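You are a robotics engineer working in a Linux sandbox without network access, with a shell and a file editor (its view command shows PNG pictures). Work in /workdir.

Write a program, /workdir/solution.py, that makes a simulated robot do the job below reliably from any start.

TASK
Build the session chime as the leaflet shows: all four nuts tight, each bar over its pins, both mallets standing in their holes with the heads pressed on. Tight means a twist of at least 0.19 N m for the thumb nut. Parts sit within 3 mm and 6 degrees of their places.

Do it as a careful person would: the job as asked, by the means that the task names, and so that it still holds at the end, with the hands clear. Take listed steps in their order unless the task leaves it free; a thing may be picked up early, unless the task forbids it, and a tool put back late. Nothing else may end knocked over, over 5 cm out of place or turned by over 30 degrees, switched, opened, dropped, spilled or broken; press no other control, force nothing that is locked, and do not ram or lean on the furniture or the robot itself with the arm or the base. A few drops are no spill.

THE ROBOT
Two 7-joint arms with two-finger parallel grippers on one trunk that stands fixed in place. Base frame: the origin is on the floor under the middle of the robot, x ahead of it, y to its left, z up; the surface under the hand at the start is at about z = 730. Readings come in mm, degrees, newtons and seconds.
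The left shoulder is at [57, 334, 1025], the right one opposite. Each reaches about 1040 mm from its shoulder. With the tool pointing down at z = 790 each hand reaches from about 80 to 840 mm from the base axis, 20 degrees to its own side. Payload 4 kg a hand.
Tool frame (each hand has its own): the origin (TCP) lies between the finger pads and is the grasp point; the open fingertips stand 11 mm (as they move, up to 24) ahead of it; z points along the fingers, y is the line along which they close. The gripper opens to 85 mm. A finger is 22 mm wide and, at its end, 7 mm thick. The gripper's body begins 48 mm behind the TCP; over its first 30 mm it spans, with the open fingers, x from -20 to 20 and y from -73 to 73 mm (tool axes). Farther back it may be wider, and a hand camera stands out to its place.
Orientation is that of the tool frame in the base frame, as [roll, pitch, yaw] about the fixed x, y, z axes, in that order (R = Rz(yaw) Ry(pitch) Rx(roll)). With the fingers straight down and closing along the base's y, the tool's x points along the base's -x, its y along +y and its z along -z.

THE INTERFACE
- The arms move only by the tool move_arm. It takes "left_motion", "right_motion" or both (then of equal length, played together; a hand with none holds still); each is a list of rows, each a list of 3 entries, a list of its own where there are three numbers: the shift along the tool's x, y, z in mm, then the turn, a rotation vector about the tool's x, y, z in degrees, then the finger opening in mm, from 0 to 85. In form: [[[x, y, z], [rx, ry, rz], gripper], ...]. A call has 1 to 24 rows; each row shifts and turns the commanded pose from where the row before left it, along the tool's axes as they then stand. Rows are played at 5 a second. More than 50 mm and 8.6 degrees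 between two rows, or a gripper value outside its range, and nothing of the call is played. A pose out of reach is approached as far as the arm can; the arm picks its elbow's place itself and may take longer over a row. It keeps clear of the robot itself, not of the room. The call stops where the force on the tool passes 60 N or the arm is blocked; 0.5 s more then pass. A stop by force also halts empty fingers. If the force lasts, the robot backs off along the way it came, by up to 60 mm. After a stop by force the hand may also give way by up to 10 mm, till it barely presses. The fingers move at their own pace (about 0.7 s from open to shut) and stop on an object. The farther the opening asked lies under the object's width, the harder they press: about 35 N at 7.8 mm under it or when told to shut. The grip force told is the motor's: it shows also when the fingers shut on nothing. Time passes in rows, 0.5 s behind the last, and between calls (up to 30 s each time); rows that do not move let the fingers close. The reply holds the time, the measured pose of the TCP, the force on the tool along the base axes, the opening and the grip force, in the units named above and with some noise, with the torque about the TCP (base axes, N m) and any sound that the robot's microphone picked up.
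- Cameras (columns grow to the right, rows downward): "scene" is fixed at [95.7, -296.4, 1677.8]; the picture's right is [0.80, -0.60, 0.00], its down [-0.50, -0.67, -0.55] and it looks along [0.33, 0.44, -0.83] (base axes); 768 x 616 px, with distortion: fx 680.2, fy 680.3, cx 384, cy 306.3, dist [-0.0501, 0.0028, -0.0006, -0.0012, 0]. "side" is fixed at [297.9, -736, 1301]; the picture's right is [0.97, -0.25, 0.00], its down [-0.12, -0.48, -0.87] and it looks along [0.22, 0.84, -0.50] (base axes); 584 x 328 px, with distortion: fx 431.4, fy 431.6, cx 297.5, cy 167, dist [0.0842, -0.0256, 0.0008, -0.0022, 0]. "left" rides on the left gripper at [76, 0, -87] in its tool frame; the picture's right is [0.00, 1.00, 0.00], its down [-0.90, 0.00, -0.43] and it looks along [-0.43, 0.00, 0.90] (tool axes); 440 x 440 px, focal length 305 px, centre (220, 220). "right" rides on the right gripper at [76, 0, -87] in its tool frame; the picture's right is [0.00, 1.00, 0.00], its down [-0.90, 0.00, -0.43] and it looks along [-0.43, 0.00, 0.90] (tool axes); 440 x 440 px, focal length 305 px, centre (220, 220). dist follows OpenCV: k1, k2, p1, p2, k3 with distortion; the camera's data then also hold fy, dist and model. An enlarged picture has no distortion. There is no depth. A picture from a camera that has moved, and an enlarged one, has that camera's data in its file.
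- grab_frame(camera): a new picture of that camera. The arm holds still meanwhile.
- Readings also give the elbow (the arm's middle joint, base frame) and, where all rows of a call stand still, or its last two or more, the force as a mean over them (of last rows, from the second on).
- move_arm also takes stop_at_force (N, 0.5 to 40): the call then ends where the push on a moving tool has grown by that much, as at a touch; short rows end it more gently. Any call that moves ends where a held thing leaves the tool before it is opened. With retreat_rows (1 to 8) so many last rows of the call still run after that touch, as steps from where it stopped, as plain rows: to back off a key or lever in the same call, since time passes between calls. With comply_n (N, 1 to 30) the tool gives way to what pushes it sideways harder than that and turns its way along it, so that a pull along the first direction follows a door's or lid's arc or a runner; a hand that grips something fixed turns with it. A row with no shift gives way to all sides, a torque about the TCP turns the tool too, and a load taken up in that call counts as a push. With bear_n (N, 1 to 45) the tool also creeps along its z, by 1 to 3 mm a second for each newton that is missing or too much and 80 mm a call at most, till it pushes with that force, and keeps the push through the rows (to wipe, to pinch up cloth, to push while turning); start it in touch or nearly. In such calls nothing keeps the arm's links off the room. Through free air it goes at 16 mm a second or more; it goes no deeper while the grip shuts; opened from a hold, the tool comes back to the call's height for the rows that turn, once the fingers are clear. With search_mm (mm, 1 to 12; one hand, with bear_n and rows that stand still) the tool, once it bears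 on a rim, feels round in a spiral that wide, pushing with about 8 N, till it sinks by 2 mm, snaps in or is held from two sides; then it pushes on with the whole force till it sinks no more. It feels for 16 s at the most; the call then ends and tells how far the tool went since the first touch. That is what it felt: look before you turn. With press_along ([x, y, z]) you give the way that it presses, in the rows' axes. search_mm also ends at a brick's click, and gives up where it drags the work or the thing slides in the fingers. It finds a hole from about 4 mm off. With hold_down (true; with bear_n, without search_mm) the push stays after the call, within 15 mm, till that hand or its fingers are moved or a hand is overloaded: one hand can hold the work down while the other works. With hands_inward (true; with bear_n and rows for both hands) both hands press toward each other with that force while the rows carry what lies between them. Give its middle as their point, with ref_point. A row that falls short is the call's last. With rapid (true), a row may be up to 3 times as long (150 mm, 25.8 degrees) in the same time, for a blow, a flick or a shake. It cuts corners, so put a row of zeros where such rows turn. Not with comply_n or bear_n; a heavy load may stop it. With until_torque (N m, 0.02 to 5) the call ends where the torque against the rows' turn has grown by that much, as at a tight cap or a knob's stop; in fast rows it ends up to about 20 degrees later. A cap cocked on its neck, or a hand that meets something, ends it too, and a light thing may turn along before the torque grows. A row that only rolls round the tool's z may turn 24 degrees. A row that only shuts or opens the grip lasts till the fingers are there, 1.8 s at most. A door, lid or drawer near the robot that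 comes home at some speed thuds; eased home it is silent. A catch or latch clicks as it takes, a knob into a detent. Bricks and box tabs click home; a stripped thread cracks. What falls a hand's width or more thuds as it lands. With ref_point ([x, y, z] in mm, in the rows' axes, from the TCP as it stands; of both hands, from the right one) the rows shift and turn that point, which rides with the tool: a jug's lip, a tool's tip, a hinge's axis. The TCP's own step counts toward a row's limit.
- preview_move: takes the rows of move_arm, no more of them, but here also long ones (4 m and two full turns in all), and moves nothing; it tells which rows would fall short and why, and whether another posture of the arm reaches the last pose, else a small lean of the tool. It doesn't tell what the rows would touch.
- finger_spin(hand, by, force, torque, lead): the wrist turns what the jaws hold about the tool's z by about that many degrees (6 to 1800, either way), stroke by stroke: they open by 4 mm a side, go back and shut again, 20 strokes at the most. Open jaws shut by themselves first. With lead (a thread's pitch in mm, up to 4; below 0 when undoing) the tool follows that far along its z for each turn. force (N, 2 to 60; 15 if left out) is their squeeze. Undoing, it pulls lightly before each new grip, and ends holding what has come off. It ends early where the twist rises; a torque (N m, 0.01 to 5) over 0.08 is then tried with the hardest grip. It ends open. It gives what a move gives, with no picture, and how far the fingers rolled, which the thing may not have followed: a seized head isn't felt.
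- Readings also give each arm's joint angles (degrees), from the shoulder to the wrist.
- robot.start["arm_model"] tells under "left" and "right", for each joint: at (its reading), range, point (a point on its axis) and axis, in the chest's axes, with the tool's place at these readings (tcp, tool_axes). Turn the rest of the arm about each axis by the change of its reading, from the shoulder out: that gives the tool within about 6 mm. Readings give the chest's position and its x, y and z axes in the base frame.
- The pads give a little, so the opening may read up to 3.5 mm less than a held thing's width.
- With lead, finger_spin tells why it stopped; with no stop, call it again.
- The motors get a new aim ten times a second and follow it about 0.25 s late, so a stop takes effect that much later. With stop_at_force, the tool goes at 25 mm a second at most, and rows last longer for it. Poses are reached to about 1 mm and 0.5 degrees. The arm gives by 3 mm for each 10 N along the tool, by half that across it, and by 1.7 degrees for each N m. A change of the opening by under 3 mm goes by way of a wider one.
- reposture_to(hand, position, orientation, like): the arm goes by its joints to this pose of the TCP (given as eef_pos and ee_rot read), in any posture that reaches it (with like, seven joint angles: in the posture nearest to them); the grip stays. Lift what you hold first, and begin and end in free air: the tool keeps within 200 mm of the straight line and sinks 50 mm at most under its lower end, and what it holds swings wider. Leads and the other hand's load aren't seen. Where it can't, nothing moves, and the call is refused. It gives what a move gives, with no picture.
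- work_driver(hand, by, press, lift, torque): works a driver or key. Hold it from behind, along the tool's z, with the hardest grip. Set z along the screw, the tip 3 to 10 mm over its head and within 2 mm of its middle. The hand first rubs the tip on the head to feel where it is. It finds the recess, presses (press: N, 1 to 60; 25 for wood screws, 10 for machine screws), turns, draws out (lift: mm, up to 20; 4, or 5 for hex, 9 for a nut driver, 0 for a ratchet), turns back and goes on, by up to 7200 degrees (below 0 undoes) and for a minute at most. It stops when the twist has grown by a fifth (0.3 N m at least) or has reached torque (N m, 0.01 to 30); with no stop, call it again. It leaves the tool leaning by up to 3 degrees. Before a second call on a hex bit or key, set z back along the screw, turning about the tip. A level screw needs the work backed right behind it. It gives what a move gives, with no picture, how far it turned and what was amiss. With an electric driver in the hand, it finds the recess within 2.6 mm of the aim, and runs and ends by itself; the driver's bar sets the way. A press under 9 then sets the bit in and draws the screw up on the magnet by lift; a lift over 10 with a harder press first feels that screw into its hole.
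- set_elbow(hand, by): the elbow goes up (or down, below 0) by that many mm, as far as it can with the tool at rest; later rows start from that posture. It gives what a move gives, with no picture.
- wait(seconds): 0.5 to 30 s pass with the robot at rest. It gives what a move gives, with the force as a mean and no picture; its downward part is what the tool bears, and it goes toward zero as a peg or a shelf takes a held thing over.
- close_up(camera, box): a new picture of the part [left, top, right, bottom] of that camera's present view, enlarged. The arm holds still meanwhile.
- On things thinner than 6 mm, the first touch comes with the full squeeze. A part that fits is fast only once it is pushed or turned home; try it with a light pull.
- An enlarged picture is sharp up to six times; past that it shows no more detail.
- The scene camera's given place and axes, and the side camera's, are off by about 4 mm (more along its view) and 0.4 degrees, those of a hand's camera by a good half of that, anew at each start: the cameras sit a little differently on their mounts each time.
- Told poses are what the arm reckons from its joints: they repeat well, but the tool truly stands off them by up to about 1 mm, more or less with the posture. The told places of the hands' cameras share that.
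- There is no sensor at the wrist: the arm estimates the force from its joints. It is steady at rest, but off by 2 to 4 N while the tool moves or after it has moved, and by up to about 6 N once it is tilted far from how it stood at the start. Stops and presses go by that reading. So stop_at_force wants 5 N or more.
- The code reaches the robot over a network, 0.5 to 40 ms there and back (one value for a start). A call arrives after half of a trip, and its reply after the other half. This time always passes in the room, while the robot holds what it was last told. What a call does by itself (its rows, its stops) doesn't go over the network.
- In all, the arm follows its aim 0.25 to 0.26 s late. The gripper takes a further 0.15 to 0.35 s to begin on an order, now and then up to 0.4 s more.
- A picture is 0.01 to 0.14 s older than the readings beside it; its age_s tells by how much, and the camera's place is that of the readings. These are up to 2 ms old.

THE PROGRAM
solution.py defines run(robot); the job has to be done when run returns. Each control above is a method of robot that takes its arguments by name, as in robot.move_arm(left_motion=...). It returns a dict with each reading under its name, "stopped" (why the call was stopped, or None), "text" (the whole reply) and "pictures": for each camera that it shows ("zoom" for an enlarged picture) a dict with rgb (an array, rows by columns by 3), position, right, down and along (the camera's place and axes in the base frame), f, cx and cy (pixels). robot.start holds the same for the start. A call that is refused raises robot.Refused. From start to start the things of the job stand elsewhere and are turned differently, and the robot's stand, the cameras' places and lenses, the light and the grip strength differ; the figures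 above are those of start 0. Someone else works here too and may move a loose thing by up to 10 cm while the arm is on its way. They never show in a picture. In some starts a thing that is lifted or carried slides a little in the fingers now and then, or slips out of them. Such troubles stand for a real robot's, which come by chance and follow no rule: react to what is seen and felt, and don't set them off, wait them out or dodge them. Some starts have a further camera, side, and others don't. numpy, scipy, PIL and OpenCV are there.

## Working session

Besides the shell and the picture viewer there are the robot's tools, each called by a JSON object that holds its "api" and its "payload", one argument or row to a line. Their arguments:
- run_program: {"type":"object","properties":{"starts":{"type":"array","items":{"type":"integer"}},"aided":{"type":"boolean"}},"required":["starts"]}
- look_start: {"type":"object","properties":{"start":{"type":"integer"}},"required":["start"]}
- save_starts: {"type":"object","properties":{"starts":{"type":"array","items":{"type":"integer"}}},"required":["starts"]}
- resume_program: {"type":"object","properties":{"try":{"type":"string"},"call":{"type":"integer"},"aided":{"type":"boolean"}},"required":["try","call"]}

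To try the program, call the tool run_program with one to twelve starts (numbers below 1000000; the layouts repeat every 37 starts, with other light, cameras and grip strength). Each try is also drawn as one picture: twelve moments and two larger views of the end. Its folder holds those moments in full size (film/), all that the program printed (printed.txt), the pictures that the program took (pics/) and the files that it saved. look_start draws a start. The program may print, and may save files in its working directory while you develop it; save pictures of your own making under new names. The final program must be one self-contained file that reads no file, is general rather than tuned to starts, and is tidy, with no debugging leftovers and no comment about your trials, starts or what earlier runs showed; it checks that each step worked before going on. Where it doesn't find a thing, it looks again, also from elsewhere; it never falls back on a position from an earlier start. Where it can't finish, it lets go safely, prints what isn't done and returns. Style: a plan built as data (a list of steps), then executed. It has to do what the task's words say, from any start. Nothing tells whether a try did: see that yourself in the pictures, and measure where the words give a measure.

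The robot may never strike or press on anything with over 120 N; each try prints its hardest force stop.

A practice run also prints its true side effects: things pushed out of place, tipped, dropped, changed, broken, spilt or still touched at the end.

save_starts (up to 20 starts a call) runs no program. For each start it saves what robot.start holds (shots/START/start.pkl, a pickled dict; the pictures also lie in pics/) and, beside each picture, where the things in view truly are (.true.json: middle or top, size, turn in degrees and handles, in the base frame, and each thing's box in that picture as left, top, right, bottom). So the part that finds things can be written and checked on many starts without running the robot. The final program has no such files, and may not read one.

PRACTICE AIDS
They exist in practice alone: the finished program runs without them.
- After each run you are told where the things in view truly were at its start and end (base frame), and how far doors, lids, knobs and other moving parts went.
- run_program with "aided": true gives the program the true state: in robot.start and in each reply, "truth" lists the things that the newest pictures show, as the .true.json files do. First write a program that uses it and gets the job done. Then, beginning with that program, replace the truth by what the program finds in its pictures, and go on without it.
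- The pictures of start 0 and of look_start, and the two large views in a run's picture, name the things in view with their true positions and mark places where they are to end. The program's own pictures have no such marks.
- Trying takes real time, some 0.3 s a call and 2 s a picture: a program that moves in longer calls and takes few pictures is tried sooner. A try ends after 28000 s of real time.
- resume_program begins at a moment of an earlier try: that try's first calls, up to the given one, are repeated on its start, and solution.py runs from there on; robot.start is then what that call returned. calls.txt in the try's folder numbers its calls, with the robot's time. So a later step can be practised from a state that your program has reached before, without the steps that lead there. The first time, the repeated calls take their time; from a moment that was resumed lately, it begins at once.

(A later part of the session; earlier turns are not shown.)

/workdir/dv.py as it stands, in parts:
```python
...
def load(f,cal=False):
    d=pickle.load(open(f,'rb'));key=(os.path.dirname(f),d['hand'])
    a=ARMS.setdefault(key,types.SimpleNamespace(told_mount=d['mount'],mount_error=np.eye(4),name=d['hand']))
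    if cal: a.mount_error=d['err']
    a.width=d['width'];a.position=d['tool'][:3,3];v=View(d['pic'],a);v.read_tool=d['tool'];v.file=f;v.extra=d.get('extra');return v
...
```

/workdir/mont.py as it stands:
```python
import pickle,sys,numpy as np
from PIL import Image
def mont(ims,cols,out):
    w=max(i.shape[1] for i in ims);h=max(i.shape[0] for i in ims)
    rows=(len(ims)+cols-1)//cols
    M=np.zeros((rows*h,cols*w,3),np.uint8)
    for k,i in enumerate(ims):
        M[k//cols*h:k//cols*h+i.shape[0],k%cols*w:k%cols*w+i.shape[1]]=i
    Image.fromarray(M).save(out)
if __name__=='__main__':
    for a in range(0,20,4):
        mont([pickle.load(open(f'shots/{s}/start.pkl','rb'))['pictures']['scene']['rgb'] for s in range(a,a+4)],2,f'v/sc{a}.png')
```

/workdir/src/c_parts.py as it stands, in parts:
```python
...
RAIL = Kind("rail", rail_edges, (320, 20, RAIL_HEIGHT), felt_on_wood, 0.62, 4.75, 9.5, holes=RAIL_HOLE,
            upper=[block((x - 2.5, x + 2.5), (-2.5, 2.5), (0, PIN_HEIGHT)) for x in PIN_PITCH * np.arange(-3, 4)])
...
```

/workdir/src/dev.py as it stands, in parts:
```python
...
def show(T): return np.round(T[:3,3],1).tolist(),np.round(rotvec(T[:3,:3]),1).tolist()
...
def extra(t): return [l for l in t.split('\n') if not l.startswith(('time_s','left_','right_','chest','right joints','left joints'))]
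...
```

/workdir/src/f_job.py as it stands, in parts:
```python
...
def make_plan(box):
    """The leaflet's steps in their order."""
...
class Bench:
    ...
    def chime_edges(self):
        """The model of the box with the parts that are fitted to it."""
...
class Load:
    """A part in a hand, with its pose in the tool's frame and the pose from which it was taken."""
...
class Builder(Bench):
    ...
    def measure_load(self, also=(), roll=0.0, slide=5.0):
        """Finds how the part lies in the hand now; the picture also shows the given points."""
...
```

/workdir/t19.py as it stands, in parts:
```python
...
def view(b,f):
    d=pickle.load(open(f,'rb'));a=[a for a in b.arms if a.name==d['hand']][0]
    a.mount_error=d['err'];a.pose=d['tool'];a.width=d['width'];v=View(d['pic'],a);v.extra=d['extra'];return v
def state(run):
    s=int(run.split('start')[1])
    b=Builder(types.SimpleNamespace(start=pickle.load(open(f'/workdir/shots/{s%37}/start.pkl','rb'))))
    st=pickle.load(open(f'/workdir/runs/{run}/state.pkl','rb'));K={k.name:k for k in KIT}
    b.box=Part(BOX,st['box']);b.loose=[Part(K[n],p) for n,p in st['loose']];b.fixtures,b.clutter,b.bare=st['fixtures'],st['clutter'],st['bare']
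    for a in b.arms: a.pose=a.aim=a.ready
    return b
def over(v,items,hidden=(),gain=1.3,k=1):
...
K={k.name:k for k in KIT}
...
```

```bash
cd /workdir && cat t31.py t19.py && ls runs/021_start12 | head -80 && grep -n "STEP\|NOTE\|DROP\|INSERT\|GRIP\|LOCATE\|SET DOWN\|held\|box check\|PLACED\|^box" runs/021_start12/log.txt | cut -c1-190 | head -90
```

```text
from t19 import *
run='021_start12';b=state(run);plan=make_plan(b.box.pose);b.fitted['r']=RAIL,plan[0].seat
fs=[f for f in sorted(glob.glob(f'/workdir/runs/{run}/v*_held.pkl')) if 205<int(f[-13:-9])<225];print([f[-13:-9] for f in fs])
ims=[]
for f in fs[1:4]:
    v=view(b,f);arm=v.arm;arm.look=lambda *a:v;b.load=Load(arm,RAIL,v.extra[1]);b.measure_load()
    ims.append(over(v,[(b.chime_edges(),b.box.pose),(RAIL.edges,v.tool@b.load.held)],k=1.4,gain=1.6))
mont(ims,3,'/workdir/v/a.png')
from t18 import *
from dv import over as _o
def view(b,f):
    d=pickle.load(open(f,'rb'));a=[a for a in b.arms if a.name==d['hand']][0]
    a.mount_error=d['err'];a.pose=d['tool'];a.width=d['width'];v=View(d['pic'],a);v.extra=d['extra'];return v
def state(run):
    s=int(run.split('start')[1])
    b=Builder(types.SimpleNamespace(start=pickle.load(open(f'/workdir/shots/{s%37}/start.pkl','rb'))))
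    st=pickle.load(open(f'/workdir/runs/{run}/state.pkl','rb'));K={k.name:k for k in KIT}
    b.box=Part(BOX,st['box']);b.loose=[Part(K[n],p) for n,p in st['loose']];b.fixtures,b.clutter,b.bare=st['fixtures'],st['clutter'],st['bare']
    for a in b.arms: a.pose=a.aim=a.ready
    return b
def over(v,items,hidden=(),gain=1.3,k=1):
    im=cv2.resize(np.clip(v.rgb*float(gain),0,255).astype('u1'),None,fx=k,fy=k,interpolation=cv2.INTER_CUBIC)
    for model,pose in items:
        r,p,n=visible_edges(v,model,pose,hidden)
        if len(r)<2: continue
        span=max(1.6,0.45*v.scale(pose[:3,3]));o,c=edge_offsets(v,r,p,n,span);ok=c*(abs(o)<.7*span)
        for q,g in zip((p+.5)*k-.5,ok):
            x,y=np.round(q).astype(int);im[y:y+2,x:x+2]=(0,255,0) if g>.5 else (255,0,0)
    return im
K={k.name:k for k in KIT}
if __name__=='__main__':
  ims=[]
  for run,n in (('014_start1',133),('014_start4',162),('014_start17',115),('014_start17',129)):
    b=state(run)
    for st in make_plan(b.box.pose)[:2]: b.fitted[st.title]=st.kind,st.seat
    f=sorted(glob.glob(f'/workdir/runs/{run}/v*_held.pkl'),key=lambda f:abs(int(f[-13:-9])-n))[0]
    v=view(b,f);ims.append(over(v,[(b.chime_edges(),b.box.pose)],posed(v.tool@v.extra[1],NUT.solid)))
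  mont(ims,4,'/workdir/v/a.png')
calls.txt
film
film.png
l0101.pkl
l0110.pkl
l0122.pkl
l0130.pkl
l0139.pkl
log.txt
pics
printed.txt
solution.py
state.pkl
v0006_survey.pkl
v0008_survey.pkl
v0010_survey.pkl
v0012_survey.pkl
v0017_survey.pkl
v0019_survey.pkl
v0021_survey.pkl
v0023_survey.pkl
v0025_round.pkl
v0028_round.pkl
v0030_round.pkl
v0033_round.pkl
v0034_fing.pkl
v0039_round.pkl
v0042_round.pkl
v0044_round.pkl
v0047_round.pkl
v0048_fing.pkl
v0054_sight.pkl
v0056_sight.pkl
v0059_sight.pkl
v0063_held.pkl
v0065_held.pkl
v0071_placed.pkl
v0073_sight.pkl
v0075_sight.pkl
v0078_sight.pkl
v0082_held.pkl
v0090_round.pkl
v0092_round.pkl
v0094_round.pkl
v0097_round.pkl
v0099_round.pkl
v0101_round.pkl
v0106_round.pkl
v0108_round.pkl
v0110_round.pkl
v0117_round.pkl
v0119_round.pkl
v0122_round.pkl
v0125_round.pkl
v0127_round.pkl
v0130_round.pkl
v0135_round.pkl
v0137_round.pkl
v0139_round.pkl
v0146_sight.pkl
v0148_sight.pkl
v0151_sight.pkl
v0155_held.pkl
v0159_held.pkl
v0167_held.pkl
v0171_held.pkl
v0176_held.pkl
v0181_held.pkl
v0187_held.pkl
v0192_held.pkl
v0202_sight.pkl
v0204_sight.pkl
v0207_sight.pkl
v0211_held.pkl
v0213_held.pkl
v0218_held.pkl
v0222_held.pkl
v0226_held.pkl
v0231_held.pkl
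v0237_held.pkl
53:box right ([431.8, 2.2, 765.2], [0.0, 0.0, -161.5]) bias [-0.79  0.13 -0.81]
54:box left ([433.3, 1.9, 765.7], [0.0, 0.0, -161.7]) bias [ 0.79 -0.13 -0.32]
56:STEP rail 1
57:GRIP rail 1 right ([668.3, -13.2, 741.5], [0.0, -0.0, 91.9]) cost 20 tilt 0 roll 0 skew 0 bite 9.5 off 0 of 4870
74:held 0.92 ([-0.1, -0.6, -0.0], [-0.0, -0.4, 0.0]) H [-0.6, 0.0, 14.4]
77:held 0.92 ([-0.1, -0.0, 0.1], [0.2, -0.1, -0.0]) H [-0.7, 0.0, 14.5]
78:box check 0.92 ([0.0, -0.1, -0.1], [-0.0, -0.0, 0.0])
81:INSERT left 0.3 [ 0.29 -0.1 ]
85:PLACED rail 1 1 0.91 ([0.3, -0.2, 0.8], [0.3, 0.2, 0.1])
86:STEP rail 2
87:GRIP rail 2 right ([711.2, -52.7, 741.3], [-0.0, -0.0, 89.1]) cost 16 tilt 0 roll 0 skew 0 bite 9.5 off 0 of 2390
99:held 0.91 ([-0.1, -0.2, 0.1], [-0.1, -0.5, -0.0]) H [0.2, 0.0, 14.3]
102:DROP rail [-18.7, -35.1, 40.1]
103:NOTE rail 2: dropped
129:LOCATE rail 0.71 ([496.1, 63.6, 777.8], [-0.3, -0.0, 32.4]) middle [496.1  63.6 771.8] tilt 0
140:LOCATE rail 0.00 ([496.3, -16.5, 778.3], [-0.2, 0.3, 15.5]) middle [496.3 -16.6 772.3] tilt 0
154:LOCATE rail 0.00 ([406.0, 6.3, 765.6], [4.3, -5.3, 32.4]) middle [406.4   6.9 759.6] tilt 7
163:LOCATE rail 0.00 ([505.5, 267.2, 738.5], [29.2, 127.9, 98.4]) middle [503. 262. 740.] tilt 105
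174:LOCATE rail 0.00 ([320.6, -63.2, 775.2], [-0.9, -4.1, 30.8]) middle [321.1 -63.2 769.2] tilt 4
175:GRIP rail 2 left ([496.1, 63.6, 777.8], [-0.3, -0.0, 32.4]) cost -65 tilt 0 roll 0 skew 0 bite 9.1 off -70 of 2370
193:held 0.80 ([0.0, 0.1, 0.0], [0.0, -0.0, 0.0]) H [-69.8, 0.2, 15.2]
198:held 0.75 ([-0.9, 0.0, 0.7], [-0.2, -0.5, 0.0]) H [-70.6, 0.3, 15.3]
199:box check 0.75 ([-0.1, 0.5, -0.4], [-0.0, -0.0, -0.1])
206:INSERT left 14.1 [-0.12 -0.1 ]
208:held 0.75 ([0.5, -0.0, -1.0], [-0.0, 3.1, 0.1]) H [-70.3, 0.1, 18.1]
209:box check 0.77 ([-0.1, 0.6, -0.1], [-0.0, -0.0, -0.1])
212:INSERT left 15.0 [ 0.4 -0.4]
214:held 0.75 ([-0.2, 0.0, -0.3], [-0.3, 2.9, -0.0]) H [-70.4, 0.2, 21.3]
215:box check 0.74 ([0.2, 0.7, -0.1], [-0.0, -0.0, -0.1])
219:INSERT left 14.4 [ 0.39 -0.16]
221:held 0.77 ([-0.2, -0.0, -0.2], [-0.0, 3.0, 0.0]) H [-70.4, 0.1, 24.8]
222:box check 0.73 ([-0.0, 0.4, -0.2], [-0.0, -0.0, -0.2])
226:INSERT left 14.4 [ 1.01 -0.22]
228:held 0.76 ([-0.8, -0.0, 0.5], [0.0, 3.3, 0.0]) H [-70.8, 0.1, 29.4]
229:box check 0.72 ([-0.3, 0.3, -0.1], [-0.0, -0.0, -0.2])
234:INSERT left 13.7 [ 0.94 -0.97]
236:held 0.78 ([0.3, 0.0, -0.9], [0.0, 3.2, -0.0]) H [-69.8, 0.1, 32.5]
237:box check 0.72 ([-0.1, 0.3, 0.0], [-0.0, -0.0, -0.2])
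241:INSERT left 14.5 [ 0.45 -0.32]
243:held 0.72 ([-2.9, -0.0, 0.8], [-0.1, 3.7, -0.0]) H [-71.7, 0.2, 37.8]
244:box check 0.67 ([-0.0, 0.2, 0.1], [-0.0, 0.0, -0.1])
245:NOTE rail 2: the part has slid too far in the fingers
246:SET DOWN ([480.0, -120.0, 742.7], [0.0, 0.0, -157.7]) upright
253:GRIP rail 2 right ([479.2, -119.7, 742.0], [0.0, -0.0, -157.7]) cost 9 tilt 0 roll 0 skew 0 bite 9.5 off 0 of 2390
269:held 0.89 ([-0.3, -0.5, 0.2], [-0.0, -0.6, -0.0]) H [-0.1, -0.0, 13.5]
272:held 0.91 ([-0.0, -0.0, -0.0], [0.1, 0.0, -0.0]) H [-0.2, -0.0, 13.5]
273:box check 0.83 ([-0.3, 0.1, -0.1], [-0.0, -0.0, 0.1])
277:INSERT left 9.3 [0.05 0.26]
279:held 0.91 ([-0.2, 0.0, -0.2], [0.1, 2.5, -0.1]) H [-0.6, 0.0, 13.4]
280:box check 0.82 ([-0.2, -0.1, -0.1], [-0.0, -0.0, 0.1])
283:INSERT left 9.1 [0.25 0.37]
285:held 0.90 ([-0.2, -0.0, -0.2], [0.0, 2.9, -0.1]) H [-1.1, 0.0, 13.2]
286:box check 0.79 ([-0.2, 0.1, -0.2], [-0.0, -0.0, 0.1])
289:INSERT left 9.3 [ 0.56 -0.  ]
291:held 0.90 ([-0.1, -0.0, -0.1], [0.0, 2.8, -0.0]) H [-1.5, 0.0, 13.1]
292:box check 0.79 ([-0.3, 0.3, -0.4], [-0.0, -0.0, 0.0])
296:INSERT left 9.6 [ 0.03 -0.11]
298:held 0.89 ([-0.2, -0.0, -0.1], [-0.0, 2.9, 0.0]) H [-2.0, -0.0, 13.1]
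299:box check 0.76 ([-0.2, 0.2, -0.1], [-0.0, -0.0, -0.0])
304:INSERT left 9.3 [0.56 0.43]
306:held 0.90 ([-0.1, 0.0, -0.2], [-0.0, 3.3, 0.0]) H [-2.5, 0.0, 13.0]
307:box check 0.73 ([-0.0, 0.1, -0.2], [-0.0, -0.0, -0.0])
308:NOTE rail 2: the part has slid too far in the fingers
309:SET DOWN ([510.0, -120.0, 743.0], [0.0, 0.0, -173.2]) upright
316:GRIP rail 2 right ([509.0, -120.5, 742.0], [-0.0, -0.0, -173.6]) cost 9 tilt 0 roll 0 skew 0 bite 9.5 off 0 of 2170
329:held 0.89 ([-0.3, 0.1, 0.3], [0.1, -0.6, 0.0]) H [-0.1, 0.0, 14.4]
332:held 0.92 ([-0.0, -0.0, 0.1], [0.0, -0.0, 0.0]) H [-0.1, 0.0, 14.5]
333:box check 0.83 ([-0.0, 0.2, 0.0], [-0.0, 0.0, 0.1])
336:INSERT left 8.9 [ 0.68 -0.03]
338:held 0.92 ([-0.3, -0.0, -0.1], [-0.2, 2.3, 0.0]) H [-0.6, 0.0, 14.4]
339:box check 0.85 ([-0.1, 0.1, -0.1], [-0.0, -0.0, 0.1])
343:INSERT left 8.8 [0.37 0.01]
345:held 0.90 ([-0.2, 0.0, -0.3], [-0.0, 2.8, -0.0]) H [-1.0, 0.0, 14.2]
346:box check 0.81 ([-0.1, 0.2, -0.1], [-0.0, -0.0, 0.1])
352:INSERT left 8.9 [0.53 0.67]
354:held 0.88 ([-0.0, 0.0, -0.3], [0.1, 2.9, 0.1]) H [-1.3, 0.0, 14.0]
355:box check 0.78 ([-0.1, 0.1, -0.3], [-0.0, -0.0, 0.0])
359:INSERT left 9.4 [0.95 0.48]
361:held 0.87 ([-0.2, -0.0, -0.1], [-0.1, 3.1, 0.0]) H [-1.8, -0.0, 14.0]
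362:box check 0.79 ([-0.0, 0.0, -0.1], [-0.0, -0.0, -0.0])
366:INSERT left 9.1 [0.16 0.14]
368:held 0.88 ([-0.1, 0.0, -0.2], [0.0, 3.0, -0.1]) H [-2.1, 0.0, 13.9]
369:box check 0.74 ([-0.1, 0.2, -0.1], [-0.0, -0.0, -0.0])
373:INSERT left 9.2 [0.52 0.43]
375:held 0.88 ([-0.3, 0.0, -0.3], [-0.0, 3.4, 0.1]) H [-2.7, 0.0, 13.7]
376:box check 0.71 ([0.0, 0.1, -0.1], [-0.0, -0.0, -0.0])
377:NOTE rail 2: the part has slid too far in the fingers
378:SET DOWN ([510.0, -120.0, 742.9], [0.0, 0.0, -173.1]) upright
385:GRIP rail 2 right ([509.5, -120.1, 742.0], [0.0, 0.0, -173.0]) cost 9 tilt 0 roll 0 skew 0 bite 9.5 off 0 of 2180
397:held 0.89 ([-0.1, -0.0, 0.1], [-0.0, -0.9, 0.1]) H [0.4, -0.0, 14.5]
```

View /workdir/v/a.png

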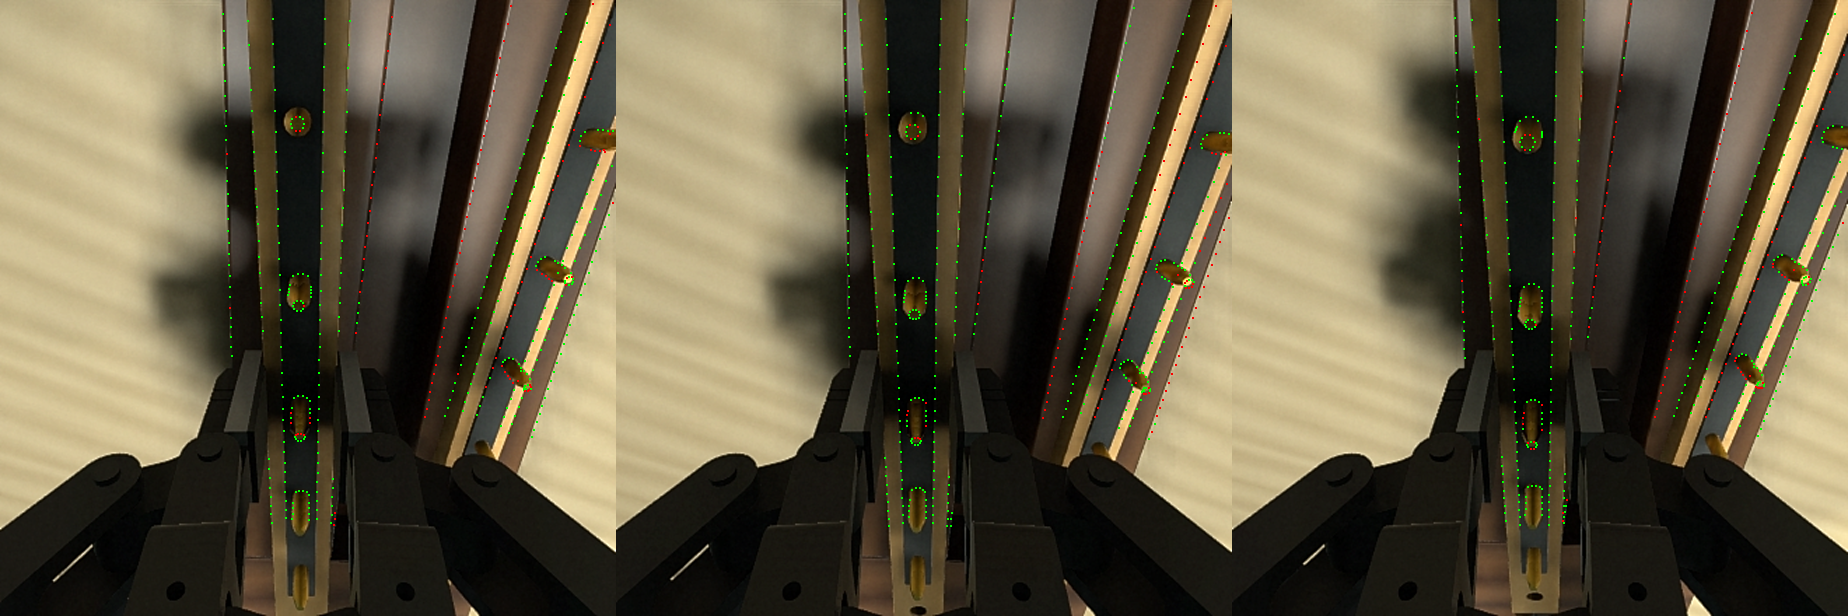

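```bash
cd /workdir && cat > t31.py <<'E'
from t19 import *
run='021_start12';b=state(run);plan=make_plan(b.box.pose);b.fitted['r']=RAIL,plan[0].seat
ims=[]
for n in ('0155','0159','0192'):
    v=view(b,f'/workdir/runs/{run}/v{n}_held.pkl');arm=v.arm;arm.look=lambda *a:v;b.load=Load(arm,RAIL,v.extra[1]);b.measure_load()
    ims.append(over(v,[(b.chime_edges(),b.box.pose),(RAIL.edges,v.tool@b.load.held)],k=1.4,gain=1.6))
for n in ('0117','0119','0122'):
    v=view(b,f'/workdir/runs/{run}/v{n}_round.pkl')
    ims.append(over(v,[(b.chime_edges(),b.box.pose)],k=1.4,gain=1.3))
mont(ims,3,'/workdir/v/a.png')
E
python3 t31.py; sed -n 1,12p runs/021_start12/printed.txt | cut -c1-300
```

```text
['rail 2']
fitted 1 real 1020 s cpu 75 elbows 362 -358 rss 416
```

View /workdir/v/a.png

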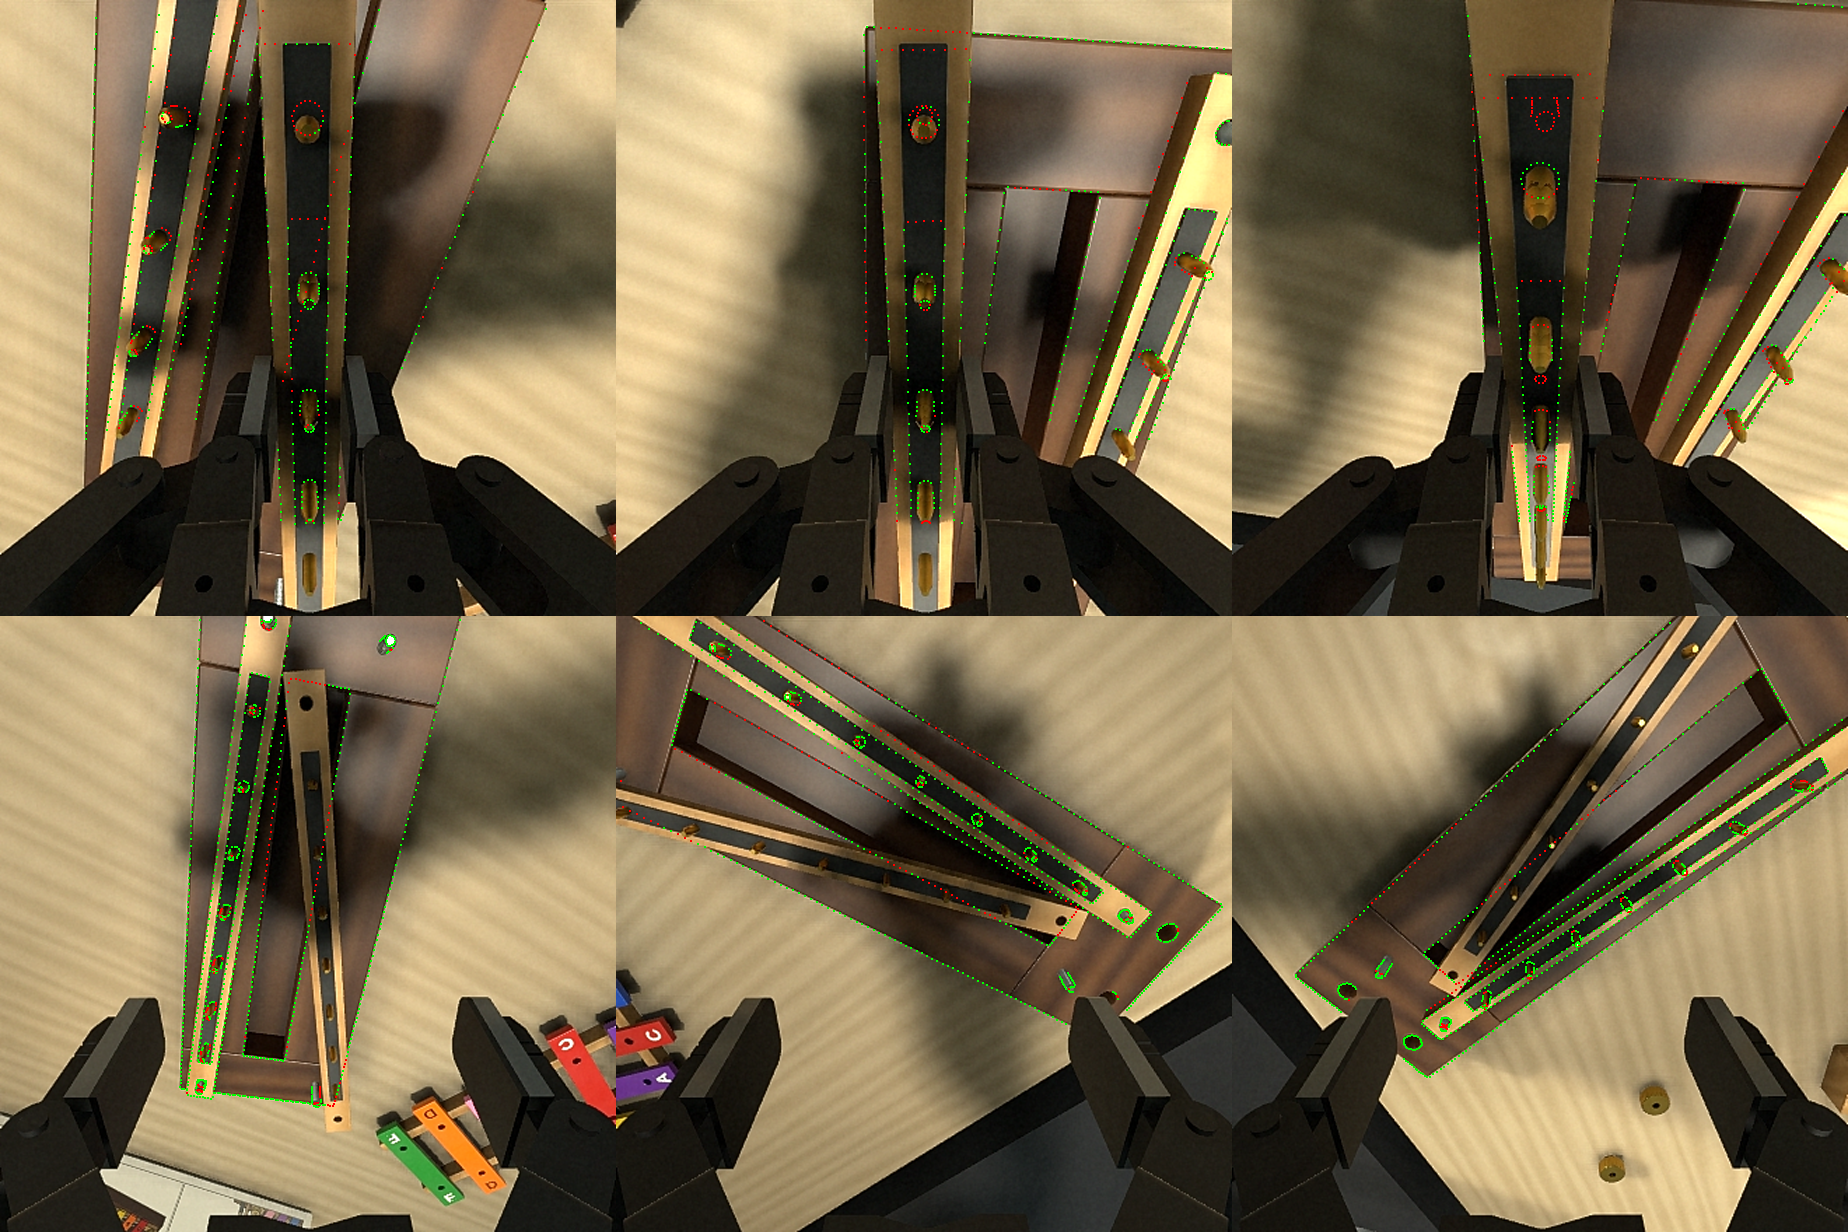

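```bash
cd /workdir; for r in runs/01[2-8]_start* runs/021_start*; do if grep -q "left the tool\|slipped\|leaves the tool\|has left" $r/log.txt 2>/dev/null; then echo "== $r"; grep -n -B1 -A0 "left the\|slipped\|has left" $r/log.txt | grep -v "^--" | cut -c1-60,150-330 | head -8; fi; done; grep -h "LOCATE" runs/018_start[09]/log.txt | cut -c1-170
```

```text
== runs/012_start0
176-  way 3 z 839 margin 16
177:  #144 r [332.4, -79.7, 839.6] yaw 62.9 tilt 0.7 F [1.2,ing left the tool; the commanded pose is now th
178:NOTE thumb nut 3: the right arm did not get there (stoppasured one)
== runs/018_start0
224-  way 3 z 839 margin 16
225:  #189 r [382.7, -90.1, 839.1] yaw 32.6 tilt 0.8 F [1.5,ow 13 (right hand): the held thing left the tool; the commanded pose is now th
226:SHORT ([-0.5, -0.1, -0.1], [-0.4, 0.1, -0.3]) ['stopped red one']
227:NOTE thumb nut 4: the right arm did not get there (stoppasured one)
== runs/018_start7
486-  way 3 z 1063 margin 16
487:  #392 l [822.5, 188.8, 952.9] yaw 154.9 tilt 40.4 F [-0 in row 8 (left hand): the held thing left the tool; the commanded pose is now the 
488:SHORT ([-348.3, 301.3, 102.3], [16.8, 1.5, 20.3]) ['stopsured one']
489:NOTE pink bar: the left arm did not get there (stopped i one)
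== runs/018_start9
293-  #239 r [797.2, -255.3, 788.3] yaw 66.6 tilt 17.3 F [1.
294:NOTE thumb nut 4: the part slipped out
388-  way 3 z 844 margin 16
389:  #309 l [563.7, 275.7, 844.7] yaw 65.2 tilt 0.2 F [0.3, 7 (left hand): the held thing left the tool; the commanded pose is now the 
390:SHORT ([18.5, -138.1, -15.5], [-0.2, -0.2, -65.2]) ['stoasured one']
391:NOTE red bar: the left arm did not get there (stopped inone)
== runs/021_start18
76-  way 3 z 836 margin 16
77:  #65 r [518.3, -22.8, 835.0] yaw 82.7 tilt 0.2 F [-2.2, ow 8 (right hand): the held thing left the tool; the commanded pose is now the
78:SHORT ([57.0, 45.0, -14.5], [-0.4, 0.1, -9.0]) ['stopped ed one']
79:NOTE rail 1: the right arm did not get there (stopped in one)
LOCATE nut 0.92 ([458.0, -138.1, 746.6], [-0.0, 0.0, 0.0]) middle [ 458.  -138.1  739.1] tilt 0
LOCATE rail 0.89 ([396.1, 21.6, 742.4], [-0.3, -0.3, 101.4]) middle [396.2  21.6 736.4] tilt 0
LOCATE nut 0.93 ([801.5, -251.0, 744.8], [0.0, -0.0, -0.0]) middle [ 801.5 -251.   737.3] tilt 0
LOCATE red bar 0.88 ([561.7, 321.8, 750.0], [0.8, 0.5, 85.5]) middle [561.6 321.8 747. ] tilt 1
```

```bash
cd /workdir && for s in 3 7 13 15 16 18 19; do echo "== $s"; grep -h "DROP\|LOCATE\|FAILED" runs/021_start$s/log.txt | awk '/LOCATE/{ if ($0 ~ / 0\.[0-3][0-9] /) next } {print}' | cut -c1-150 | head -14; done; cat t18.py
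```

```text
== 3
DROP rail [-14.0, -9.8, 70.3]
LOCATE rail 0.46 ([702.2, 134.5, 746.5], [-73.4, -76.3, 61.1]) middle [708.2 134.3 747.4] tilt 99
LOCATE rail 0.44 ([713.3, 119.0, 747.0], [68.3, 68.1, 70.0]) middle [707.3 119.  746.9] tilt 89
LOCATE rail 0.44 ([727.6, 129.7, 737.2], [47.8, 48.5, 79.9]) middle [722.3 129.6 734.4] tilt 62
LOCATE rail 0.43 ([713.6, 119.1, 744.9], [69.2, 69.0, 69.5]) middle [707.6 119.1 744.9] tilt 90
LOCATE rail 0.57 ([726.8, 129.5, 739.5], [66.6, 66.6, 71.0]) middle [720.8 129.5 739.2] tilt 86
LOCATE rail 0.45 ([713.4, 114.6, 746.9], [68.1, 67.9, 70.1]) middle [707.4 114.6 746.7] tilt 88
LOCATE rail 0.62 ([702.3, 118.5, 737.7], [-70.7, -62.1, 74.5]) middle [708.3 118.4 737.2] tilt 86
LOCATE rail 0.45 ([727.5, 129.7, 736.2], [48.3, 49.7, 79.4]) middle [722.1 129.7 733.5] tilt 63
LOCATE rail 0.67 ([702.9, 130.4, 739.2], [-71.2, -70.1, 68.8]) middle [708.9 130.4 739.4] tilt 92
FAILED rail 2
== 7
DROP rail [-31.3, 60.4, 54.9]
LOCATE rail 0.81 ([672.9, 33.9, 742.7], [-0.0, -0.1, 91.6]) middle [672.9  34.  736.7] tilt 0
DROP rail [-18.9, -35.7, 38.4]
LOCATE rail 0.40 ([499.8, -36.6, 788.0], [-64.7, -66.9, 73.6]) middle [505.7 -36.3 787.5] tilt 85
LOCATE rail 0.44 ([484.5, -62.7, 788.6], [63.4, 66.2, 73.7]) middle [478.5 -63.  787.9] tilt 84
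LOCATE rail 0.42 ([499.2, -19.6, 787.9], [-65.3, -67.8, 73.0]) middle [505.2 -19.4 787.5] tilt 86
LOCATE rail 0.48 ([488.2, -87.8, 776.5], [-69.5, -71.8, 70.8]) middle [494.2 -87.5 776.6] tilt 91
LOCATE rail 0.47 ([486.5, -52.5, 776.4], [-65.0, -70.0, 70.5]) middle [492.5 -52.2 776.2] tilt 88
LOCATE rail 0.45 ([484.4, -63.8, 787.5], [63.5, 66.4, 73.6]) middle [478.5 -64.1 786.9] tilt 84
LOCATE rail 0.41 ([498.5, 1.0, 790.4], [-64.5, -67.7, 72.8]) middle [504.5   1.2 789.9] tilt 85
LOCATE rail 0.49 ([488.3, -87.8, 776.9], [-68.7, -71.1, 71.3]) middle [494.2 -87.5 777. ] tilt 90
LOCATE rail 0.40 ([499.8, -36.2, 788.0], [-64.7, -67.2, 73.4]) middle [505.8 -36.  787.5] tilt 85
LOCATE rail 0.44 ([484.4, -63.5, 787.5], [63.3, 66.2, 73.7]) middle [478.4 -63.7 786.8] tilt 84
LOCATE rail 0.42 ([498.8, -9.6, 787.7], [-65.4, -68.0, 72.8]) middle [504.7  -9.4 787.3] tilt 86
== 13
DROP nut [-207.7, 116.2, 60.2]
LOCATE nut 0.97 ([483.7, -190.0, 744.7], [-0.0, -0.0, -0.0]) middle [ 483.7 -190.   737.2] tilt 0
FAILED thumb nut 4
DROP green bar [32.0, -25.2, 60.7]
LOCATE green bar 0.44 ([758.0, 176.8, 740.6], [68.1, 72.9, 69.4]) middle [755.  176.7 740.6] tilt 91
LOCATE green bar 0.42 ([752.3, 177.2, 750.4], [66.4, 75.4, 67.3]) middle [749.3 177.  750.5] tilt 93
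LOCATE green bar 0.51 ([757.4, 176.8, 740.7], [69.8, 75.2, 67.3]) middle [754.4 176.6 740.9] tilt 94
FAILED green bar
DROP purple bar [191.9, 12.9, 60.7]
LOCATE purple bar 0.82 ([541.0, 282.1, 745.0], [6.4, -10.9, 121.1]) middle [540.9 282.7 742.1] tilt 10
DROP stick [-232.1, -106.9, 197.1]
LOCATE stick 0.89 ([705.6, -258.5, 883.1], [0.0, -0.0, 0.0]) middle [ 705.7 -258.5  809.6] tilt 0
DROP stick [168.4, 29.6, 197.0]
LOCATE stick 0.70 ([653.8, -55.0, 768.4], [-3.3, 94.8, 3.4]) middle [580.8 -60.5 774.6] tilt 95
== 15
DROP rail [-1.6, 52.5, 55.0]
LOCATE rail 0.84 ([746.5, 36.3, 742.3], [0.1, -0.3, 94.7]) middle [746.5  36.4 736.3] tilt 0
DROP nut [265.7, -127.9, 110.5]
LOCATE nut 0.92 ([485.3, -251.3, 744.4], [0.0, 0.0, -0.0]) middle [ 485.3 -251.3  736.9] tilt 0
LOCATE nut 0.93 ([531.9, -308.8, 744.4], [-0.0, 0.0, -0.0]) middle [ 531.9 -308.8  736.9] tilt 0
DROP purple bar [53.5, 0.9, 44.9]
LOCATE purple bar 0.86 ([585.7, -45.7, 785.5], [-0.7, -0.0, 2.2]) middle [585.7 -45.8 782.5] tilt 1
DROP head [272.4, -94.9, 174.6]
LOCATE head 0.49 ([389.5, -280.5, 750.3], [0.0, 0.0, -0.0]) middle [ 389.5 -280.5  739.3] tilt 0
== 16
DROP rail [-18.4, 35.6, 55.1]
LOCATE rail 0.58 ([613.9, 69.8, 755.8], [-65.8, -63.1, 69.5]) middle [619.8  69.5 755.2] tilt 84
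LOCATE rail 0.89 ([654.7, -10.7, 742.0], [-0.4, -0.2, 88.0]) middle [654.7 -10.7 736. ] tilt 0
LOCATE rail 0.89 ([654.7, -10.7, 742.3], [-0.4, -0.3, 88.0]) middle [654.8 -10.8 736.3] tilt 0
LOCATE rail 0.90 ([654.7, -10.7, 741.8], [-0.1, 0.0, 88.0]) middle [654.7 -10.8 735.8] tilt 0
LOCATE rail 0.89 ([654.7, -10.6, 741.9], [-0.4, -0.2, 88.0]) middle [654.8 -10.6 735.9] tilt 0
FAILED rail 1
== 18
LOCATE rail 0.40 ([614.7, 33.4, 749.6], [63.6, 70.8, 70.0]) middle [608.7  33.1 749.4] tilt 87
LOCATE rail 0.56 ([611.9, 71.0, 740.1], [68.3, 70.9, 71.1]) middle [605.9  70.7 740.1] tilt 90
LOCATE rail 0.55 ([612.0, 71.0, 740.4], [68.3, 71.0, 71.0]) middle [606.   70.7 740.4] tilt 90
LOCATE rail 0.55 ([614.7, -0.9, 740.5], [68.5, 71.6, 70.4]) middle [608.7  -1.2 740.6] tilt 91
LOCATE rail 0.56 ([614.7, -0.9, 740.4], [68.6, 71.6, 70.4]) middle [608.7  -1.1 740.4] tilt 91
LOCATE rail 0.41 ([608.7, 143.3, 741.1], [68.2, 70.4, 71.9]) middle [602.7 143.  741.1] tilt 89
LOCATE rail 0.48 ([614.8, -1.0, 740.2], [68.5, 71.1, 71.0]) middle [608.8  -1.2 740.2] tilt 90
LOCATE rail 0.56 ([614.7, -0.9, 740.1], [68.5, 71.5, 70.5]) middle [608.7  -1.2 740.2] tilt 91
LOCATE rail 0.42 ([608.8, 143.3, 741.4], [67.9, 70.2, 72.0]) middle [602.8 143.  741.3] tilt 89
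LOCATE rail 0.55 ([614.8, -0.8, 740.2], [68.7, 71.6, 70.4]) middle [608.8  -1.1 740.3] tilt 91
LOCATE rail 0.44 ([609.0, 143.4, 740.3], [67.3, 70.0, 71.9]) middle [603.  143.1 740.2] tilt 89
LOCATE rail 0.62 ([613.4, 35.1, 740.0], [68.3, 70.9, 71.1]) middle [607.4  34.8 740. ] tilt 90
LOCATE rail 0.50 ([614.6, -0.9, 739.7], [69.3, 71.3, 70.8]) middle [608.6  -1.2 739.8] tilt 91
FAILED rail 2
== 19
LOCATE rail 0.89 ([672.9, 25.3, 741.5], [0.1, 0.1, 88.6]) middle [672.9  25.3 735.5] tilt 0
DROP nut [-107.9, -53.2, 89.9]
LOCATE nut 0.64 ([373.7, 66.8, 729.0], [0.0, -180.0, -0.0]) middle [373.7  66.8 736.5] tilt 180
FAILED thumb nut 2
DROP nut [340.3, 68.6, 164.8]
LOCATE nut 0.41 ([636.5, -377.6, 740.4], [124.8, 4.5, -125.5]) middle [ 644.  -377.   740.3] tilt 90
LOCATE nut 0.81 ([575.4, -287.8, 745.4], [26.5, 38.1, -34.0]) middle [ 572.2 -283.5  740.2] tilt 46
DROP red bar [-260.4, -54.9, 60.1]
LOCATE red bar 0.87 ([463.3, 390.3, 749.6], [-0.8, -0.7, 110.9]) middle [463.3 390.3 746.6] tilt 1
DROP yellow bar [-55.0, 0.5, 59.2]
LOCATE yellow bar 0.86 ([518.9, 168.2, 788.9], [0.3, -36.0, -176.0]) middle [518.9 167.  786.1] tilt 23
FAILED yellow bar
DROP pink bar [63.9, 11.6, 59.1]
LOCATE pink bar 0.84 ([632.3, 53.4, 765.8], [30.5, -59.7, 141.1]) middle [631.7  55.7 763.9] tilt 50
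import sys,time,pickle,glob,types,os
os.chdir('/tmp'); sys.path.insert(0,'/workdir')
from mont import mont
src=''.join(open(f).read() for f in sorted(glob.glob('/workdir/src/[a-w]_*.py'))+['/workdir/src/dev.py'])
exec(compile(src,'lib','exec'),globals())
def log(*a): 
    if a[0] in ('GRIP',): print('  ',*a)
def fake(run):
    s=int(run.split('start')[1])
    R=types.SimpleNamespace(start=pickle.load(open(f'/workdir/shots/{s}/start.pkl','rb')))
    b=Builder(R);arms={a.name:a for a in b.arms}
    fs=sorted(glob.glob(f'/workdir/runs/{run}/v*.pkl'))
    b.views=[]
    for f in fs:
        d=pickle.load(open(f,'rb'));a=arms[d['hand']];a.mount_error=d['err']
        if 'survey' in f:
            a.pose=d['tool'];a.width=d['width'];b.views.append(View(d['pic'],a))
    for a in b.arms: a.pose=a.aim=a.ready
    return b
if __name__=='__main__':
  from t15 import TR
  for run in sys.argv[1:]:
    b=fake(run);s=int(run.split('start')[1]);t=time.time()
    pose,sh=find_box(b.views)
    if s in TR and abs(wrap(heading(pose[:,0])-TR[s][2]))>90: pose=pose@flat(0,0,0,180)
    b.box=Part(BOX,pose);b.take_stock()
    print(run,'box %.2f'%sh,len(b.loose),'min merit %.2f'%min(p.merit for p in b.loose),len(b.clutter),'%.0fs'%(time.time()-t))
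    for step in make_plan(pose):
        t=time.time()
        try:
            g=b.choose_grip(step);print('      direct' if b.goal_for(Load(g.arm,step.kind,g.held),step)[0] is not None else '      DETOUR','%.1fs'%(time.time()-t))
            b.loose.remove(g.part)
        except Trouble as e: print('   !!',step.title,e,[show(p.pose)[0] for p in b.loose if p.kind is step.kind],'%.1fs'%(time.time()-t))
        b.fitted[step.title]=step.kind,step.seat
```

```bash
cd /workdir && ls runs/021_start{3,7,16,18,13,19}/l*.pkl | tr '\n' ' ' | sed 's#runs/021_##g' | cut -c1-1500; cat > t32.py <<'E'
from t19 import *
def loc(run,n,b=None):
    b=b or state(run);d=pickle.load(open(f'/workdir/runs/{run}/l{n:04d}.pkl','rb'))
    fs=[f for f in sorted(glob.glob(f'/workdir/runs/{run}/v*_round.pkl')) if int(f[-14:-10])<=n][-d['n']:]
    return [view(b,f) for f in fs],K[d['kind']],d['place'],d['hidden']
def first(run,k=0,kind=None):
    ns=[int(f[-8:-4]) for f in sorted(glob.glob(f'/workdir/runs/{run}/l*.pkl')) if kind is None or pickle.load(open(f,'rb'))['kind']==kind]
    return ns[k]
if __name__=='__main__':
    ims=[]
    for run,k in (('021_start3',0),('021_start7',1),('021_start16',0),('021_start18',0)):
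        vs,kind,place,hid=loc(run,first(run,k));print(run,first(run,k),show(place))
        ims+=[over(v,[],k=1.0,gain=1.2) for v in vs]
    mont(ims,3,'/workdir/v/a.png')
E
python3 t32.py
```

```text
start13/l0197.pkl start13/l0311.pkl start13/l0318.pkl start13/l0325.pkl start13/l0332.pkl start13/l0339.pkl start13/l0370.pkl start13/l0378.pkl start13/l0385.pkl start13/l0390.pkl start13/l0396.pkl start13/l0410.pkl start13/l0417.pkl start13/l0424.pkl start13/l0431.pkl start13/l0438.pkl start13/l0468.pkl start13/l0475.pkl start13/l0482.pkl start13/l0489.pkl start13/l0499.pkl start13/l0516.pkl start13/l0523.pkl start13/l0530.pkl start13/l0537.pkl start13/l0544.pkl start13/l0574.pkl start13/l0582.pkl start13/l0589.pkl start13/l0596.pkl start13/l0601.pkl start13/l0615.pkl start13/l0622.pkl start13/l0629.pkl start13/l0636.pkl start13/l0643.pkl start13/l0673.pkl start13/l0681.pkl start13/l0688.pkl start13/l0695.pkl start13/l0702.pkl start13/l0717.pkl start13/l0726.pkl start13/l0733.pkl start13/l0740.pkl start13/l0747.pkl start13/l0776.pkl start13/l0783.pkl start13/l0790.pkl start13/l0797.pkl start13/l0804.pkl start13/l0819.pkl start13/l0826.pkl start13/l0833.pkl start13/l0840.pkl start13/l0847.pkl start13/l0877.pkl start13/l0884.pkl start13/l0891.pkl start13/l0898.pkl start13/l0905.pkl start13/l0956.pkl start13/l1026.pkl start13/l1033.pkl start13/l1040.pkl start13/l1091.pkl start13/l1102.pkl start13/l1112.pkl start13/l1138.pkl start13/l1172.pkl start13/l1181.pkl start13/l1234.pkl start13/l1247.pkl start13/l1256.pkl start13/l1267.pkl start13/l1276.pkl start13/l1351.pkl start13/l1359.pkl start13/l1366.pkl start13/l1375.pkl start13/l1384.pkl start16/l0077.pkl start16/l0084.pkl start1
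021_start3 94 ([691.7, 374.5, 738.0], [0.0, 0.0, 4.0])
021_start7 89 ([673.8, 35.1, 738.0], [0.0, 0.0, 92.0])
021_start16 77 ([538.1, 39.5, 754.0], [0.0, 0.0, 88.0])
021_start18 80 ([476.4, -93.2, 738.0], [0.0, 0.0, 78.0])
```

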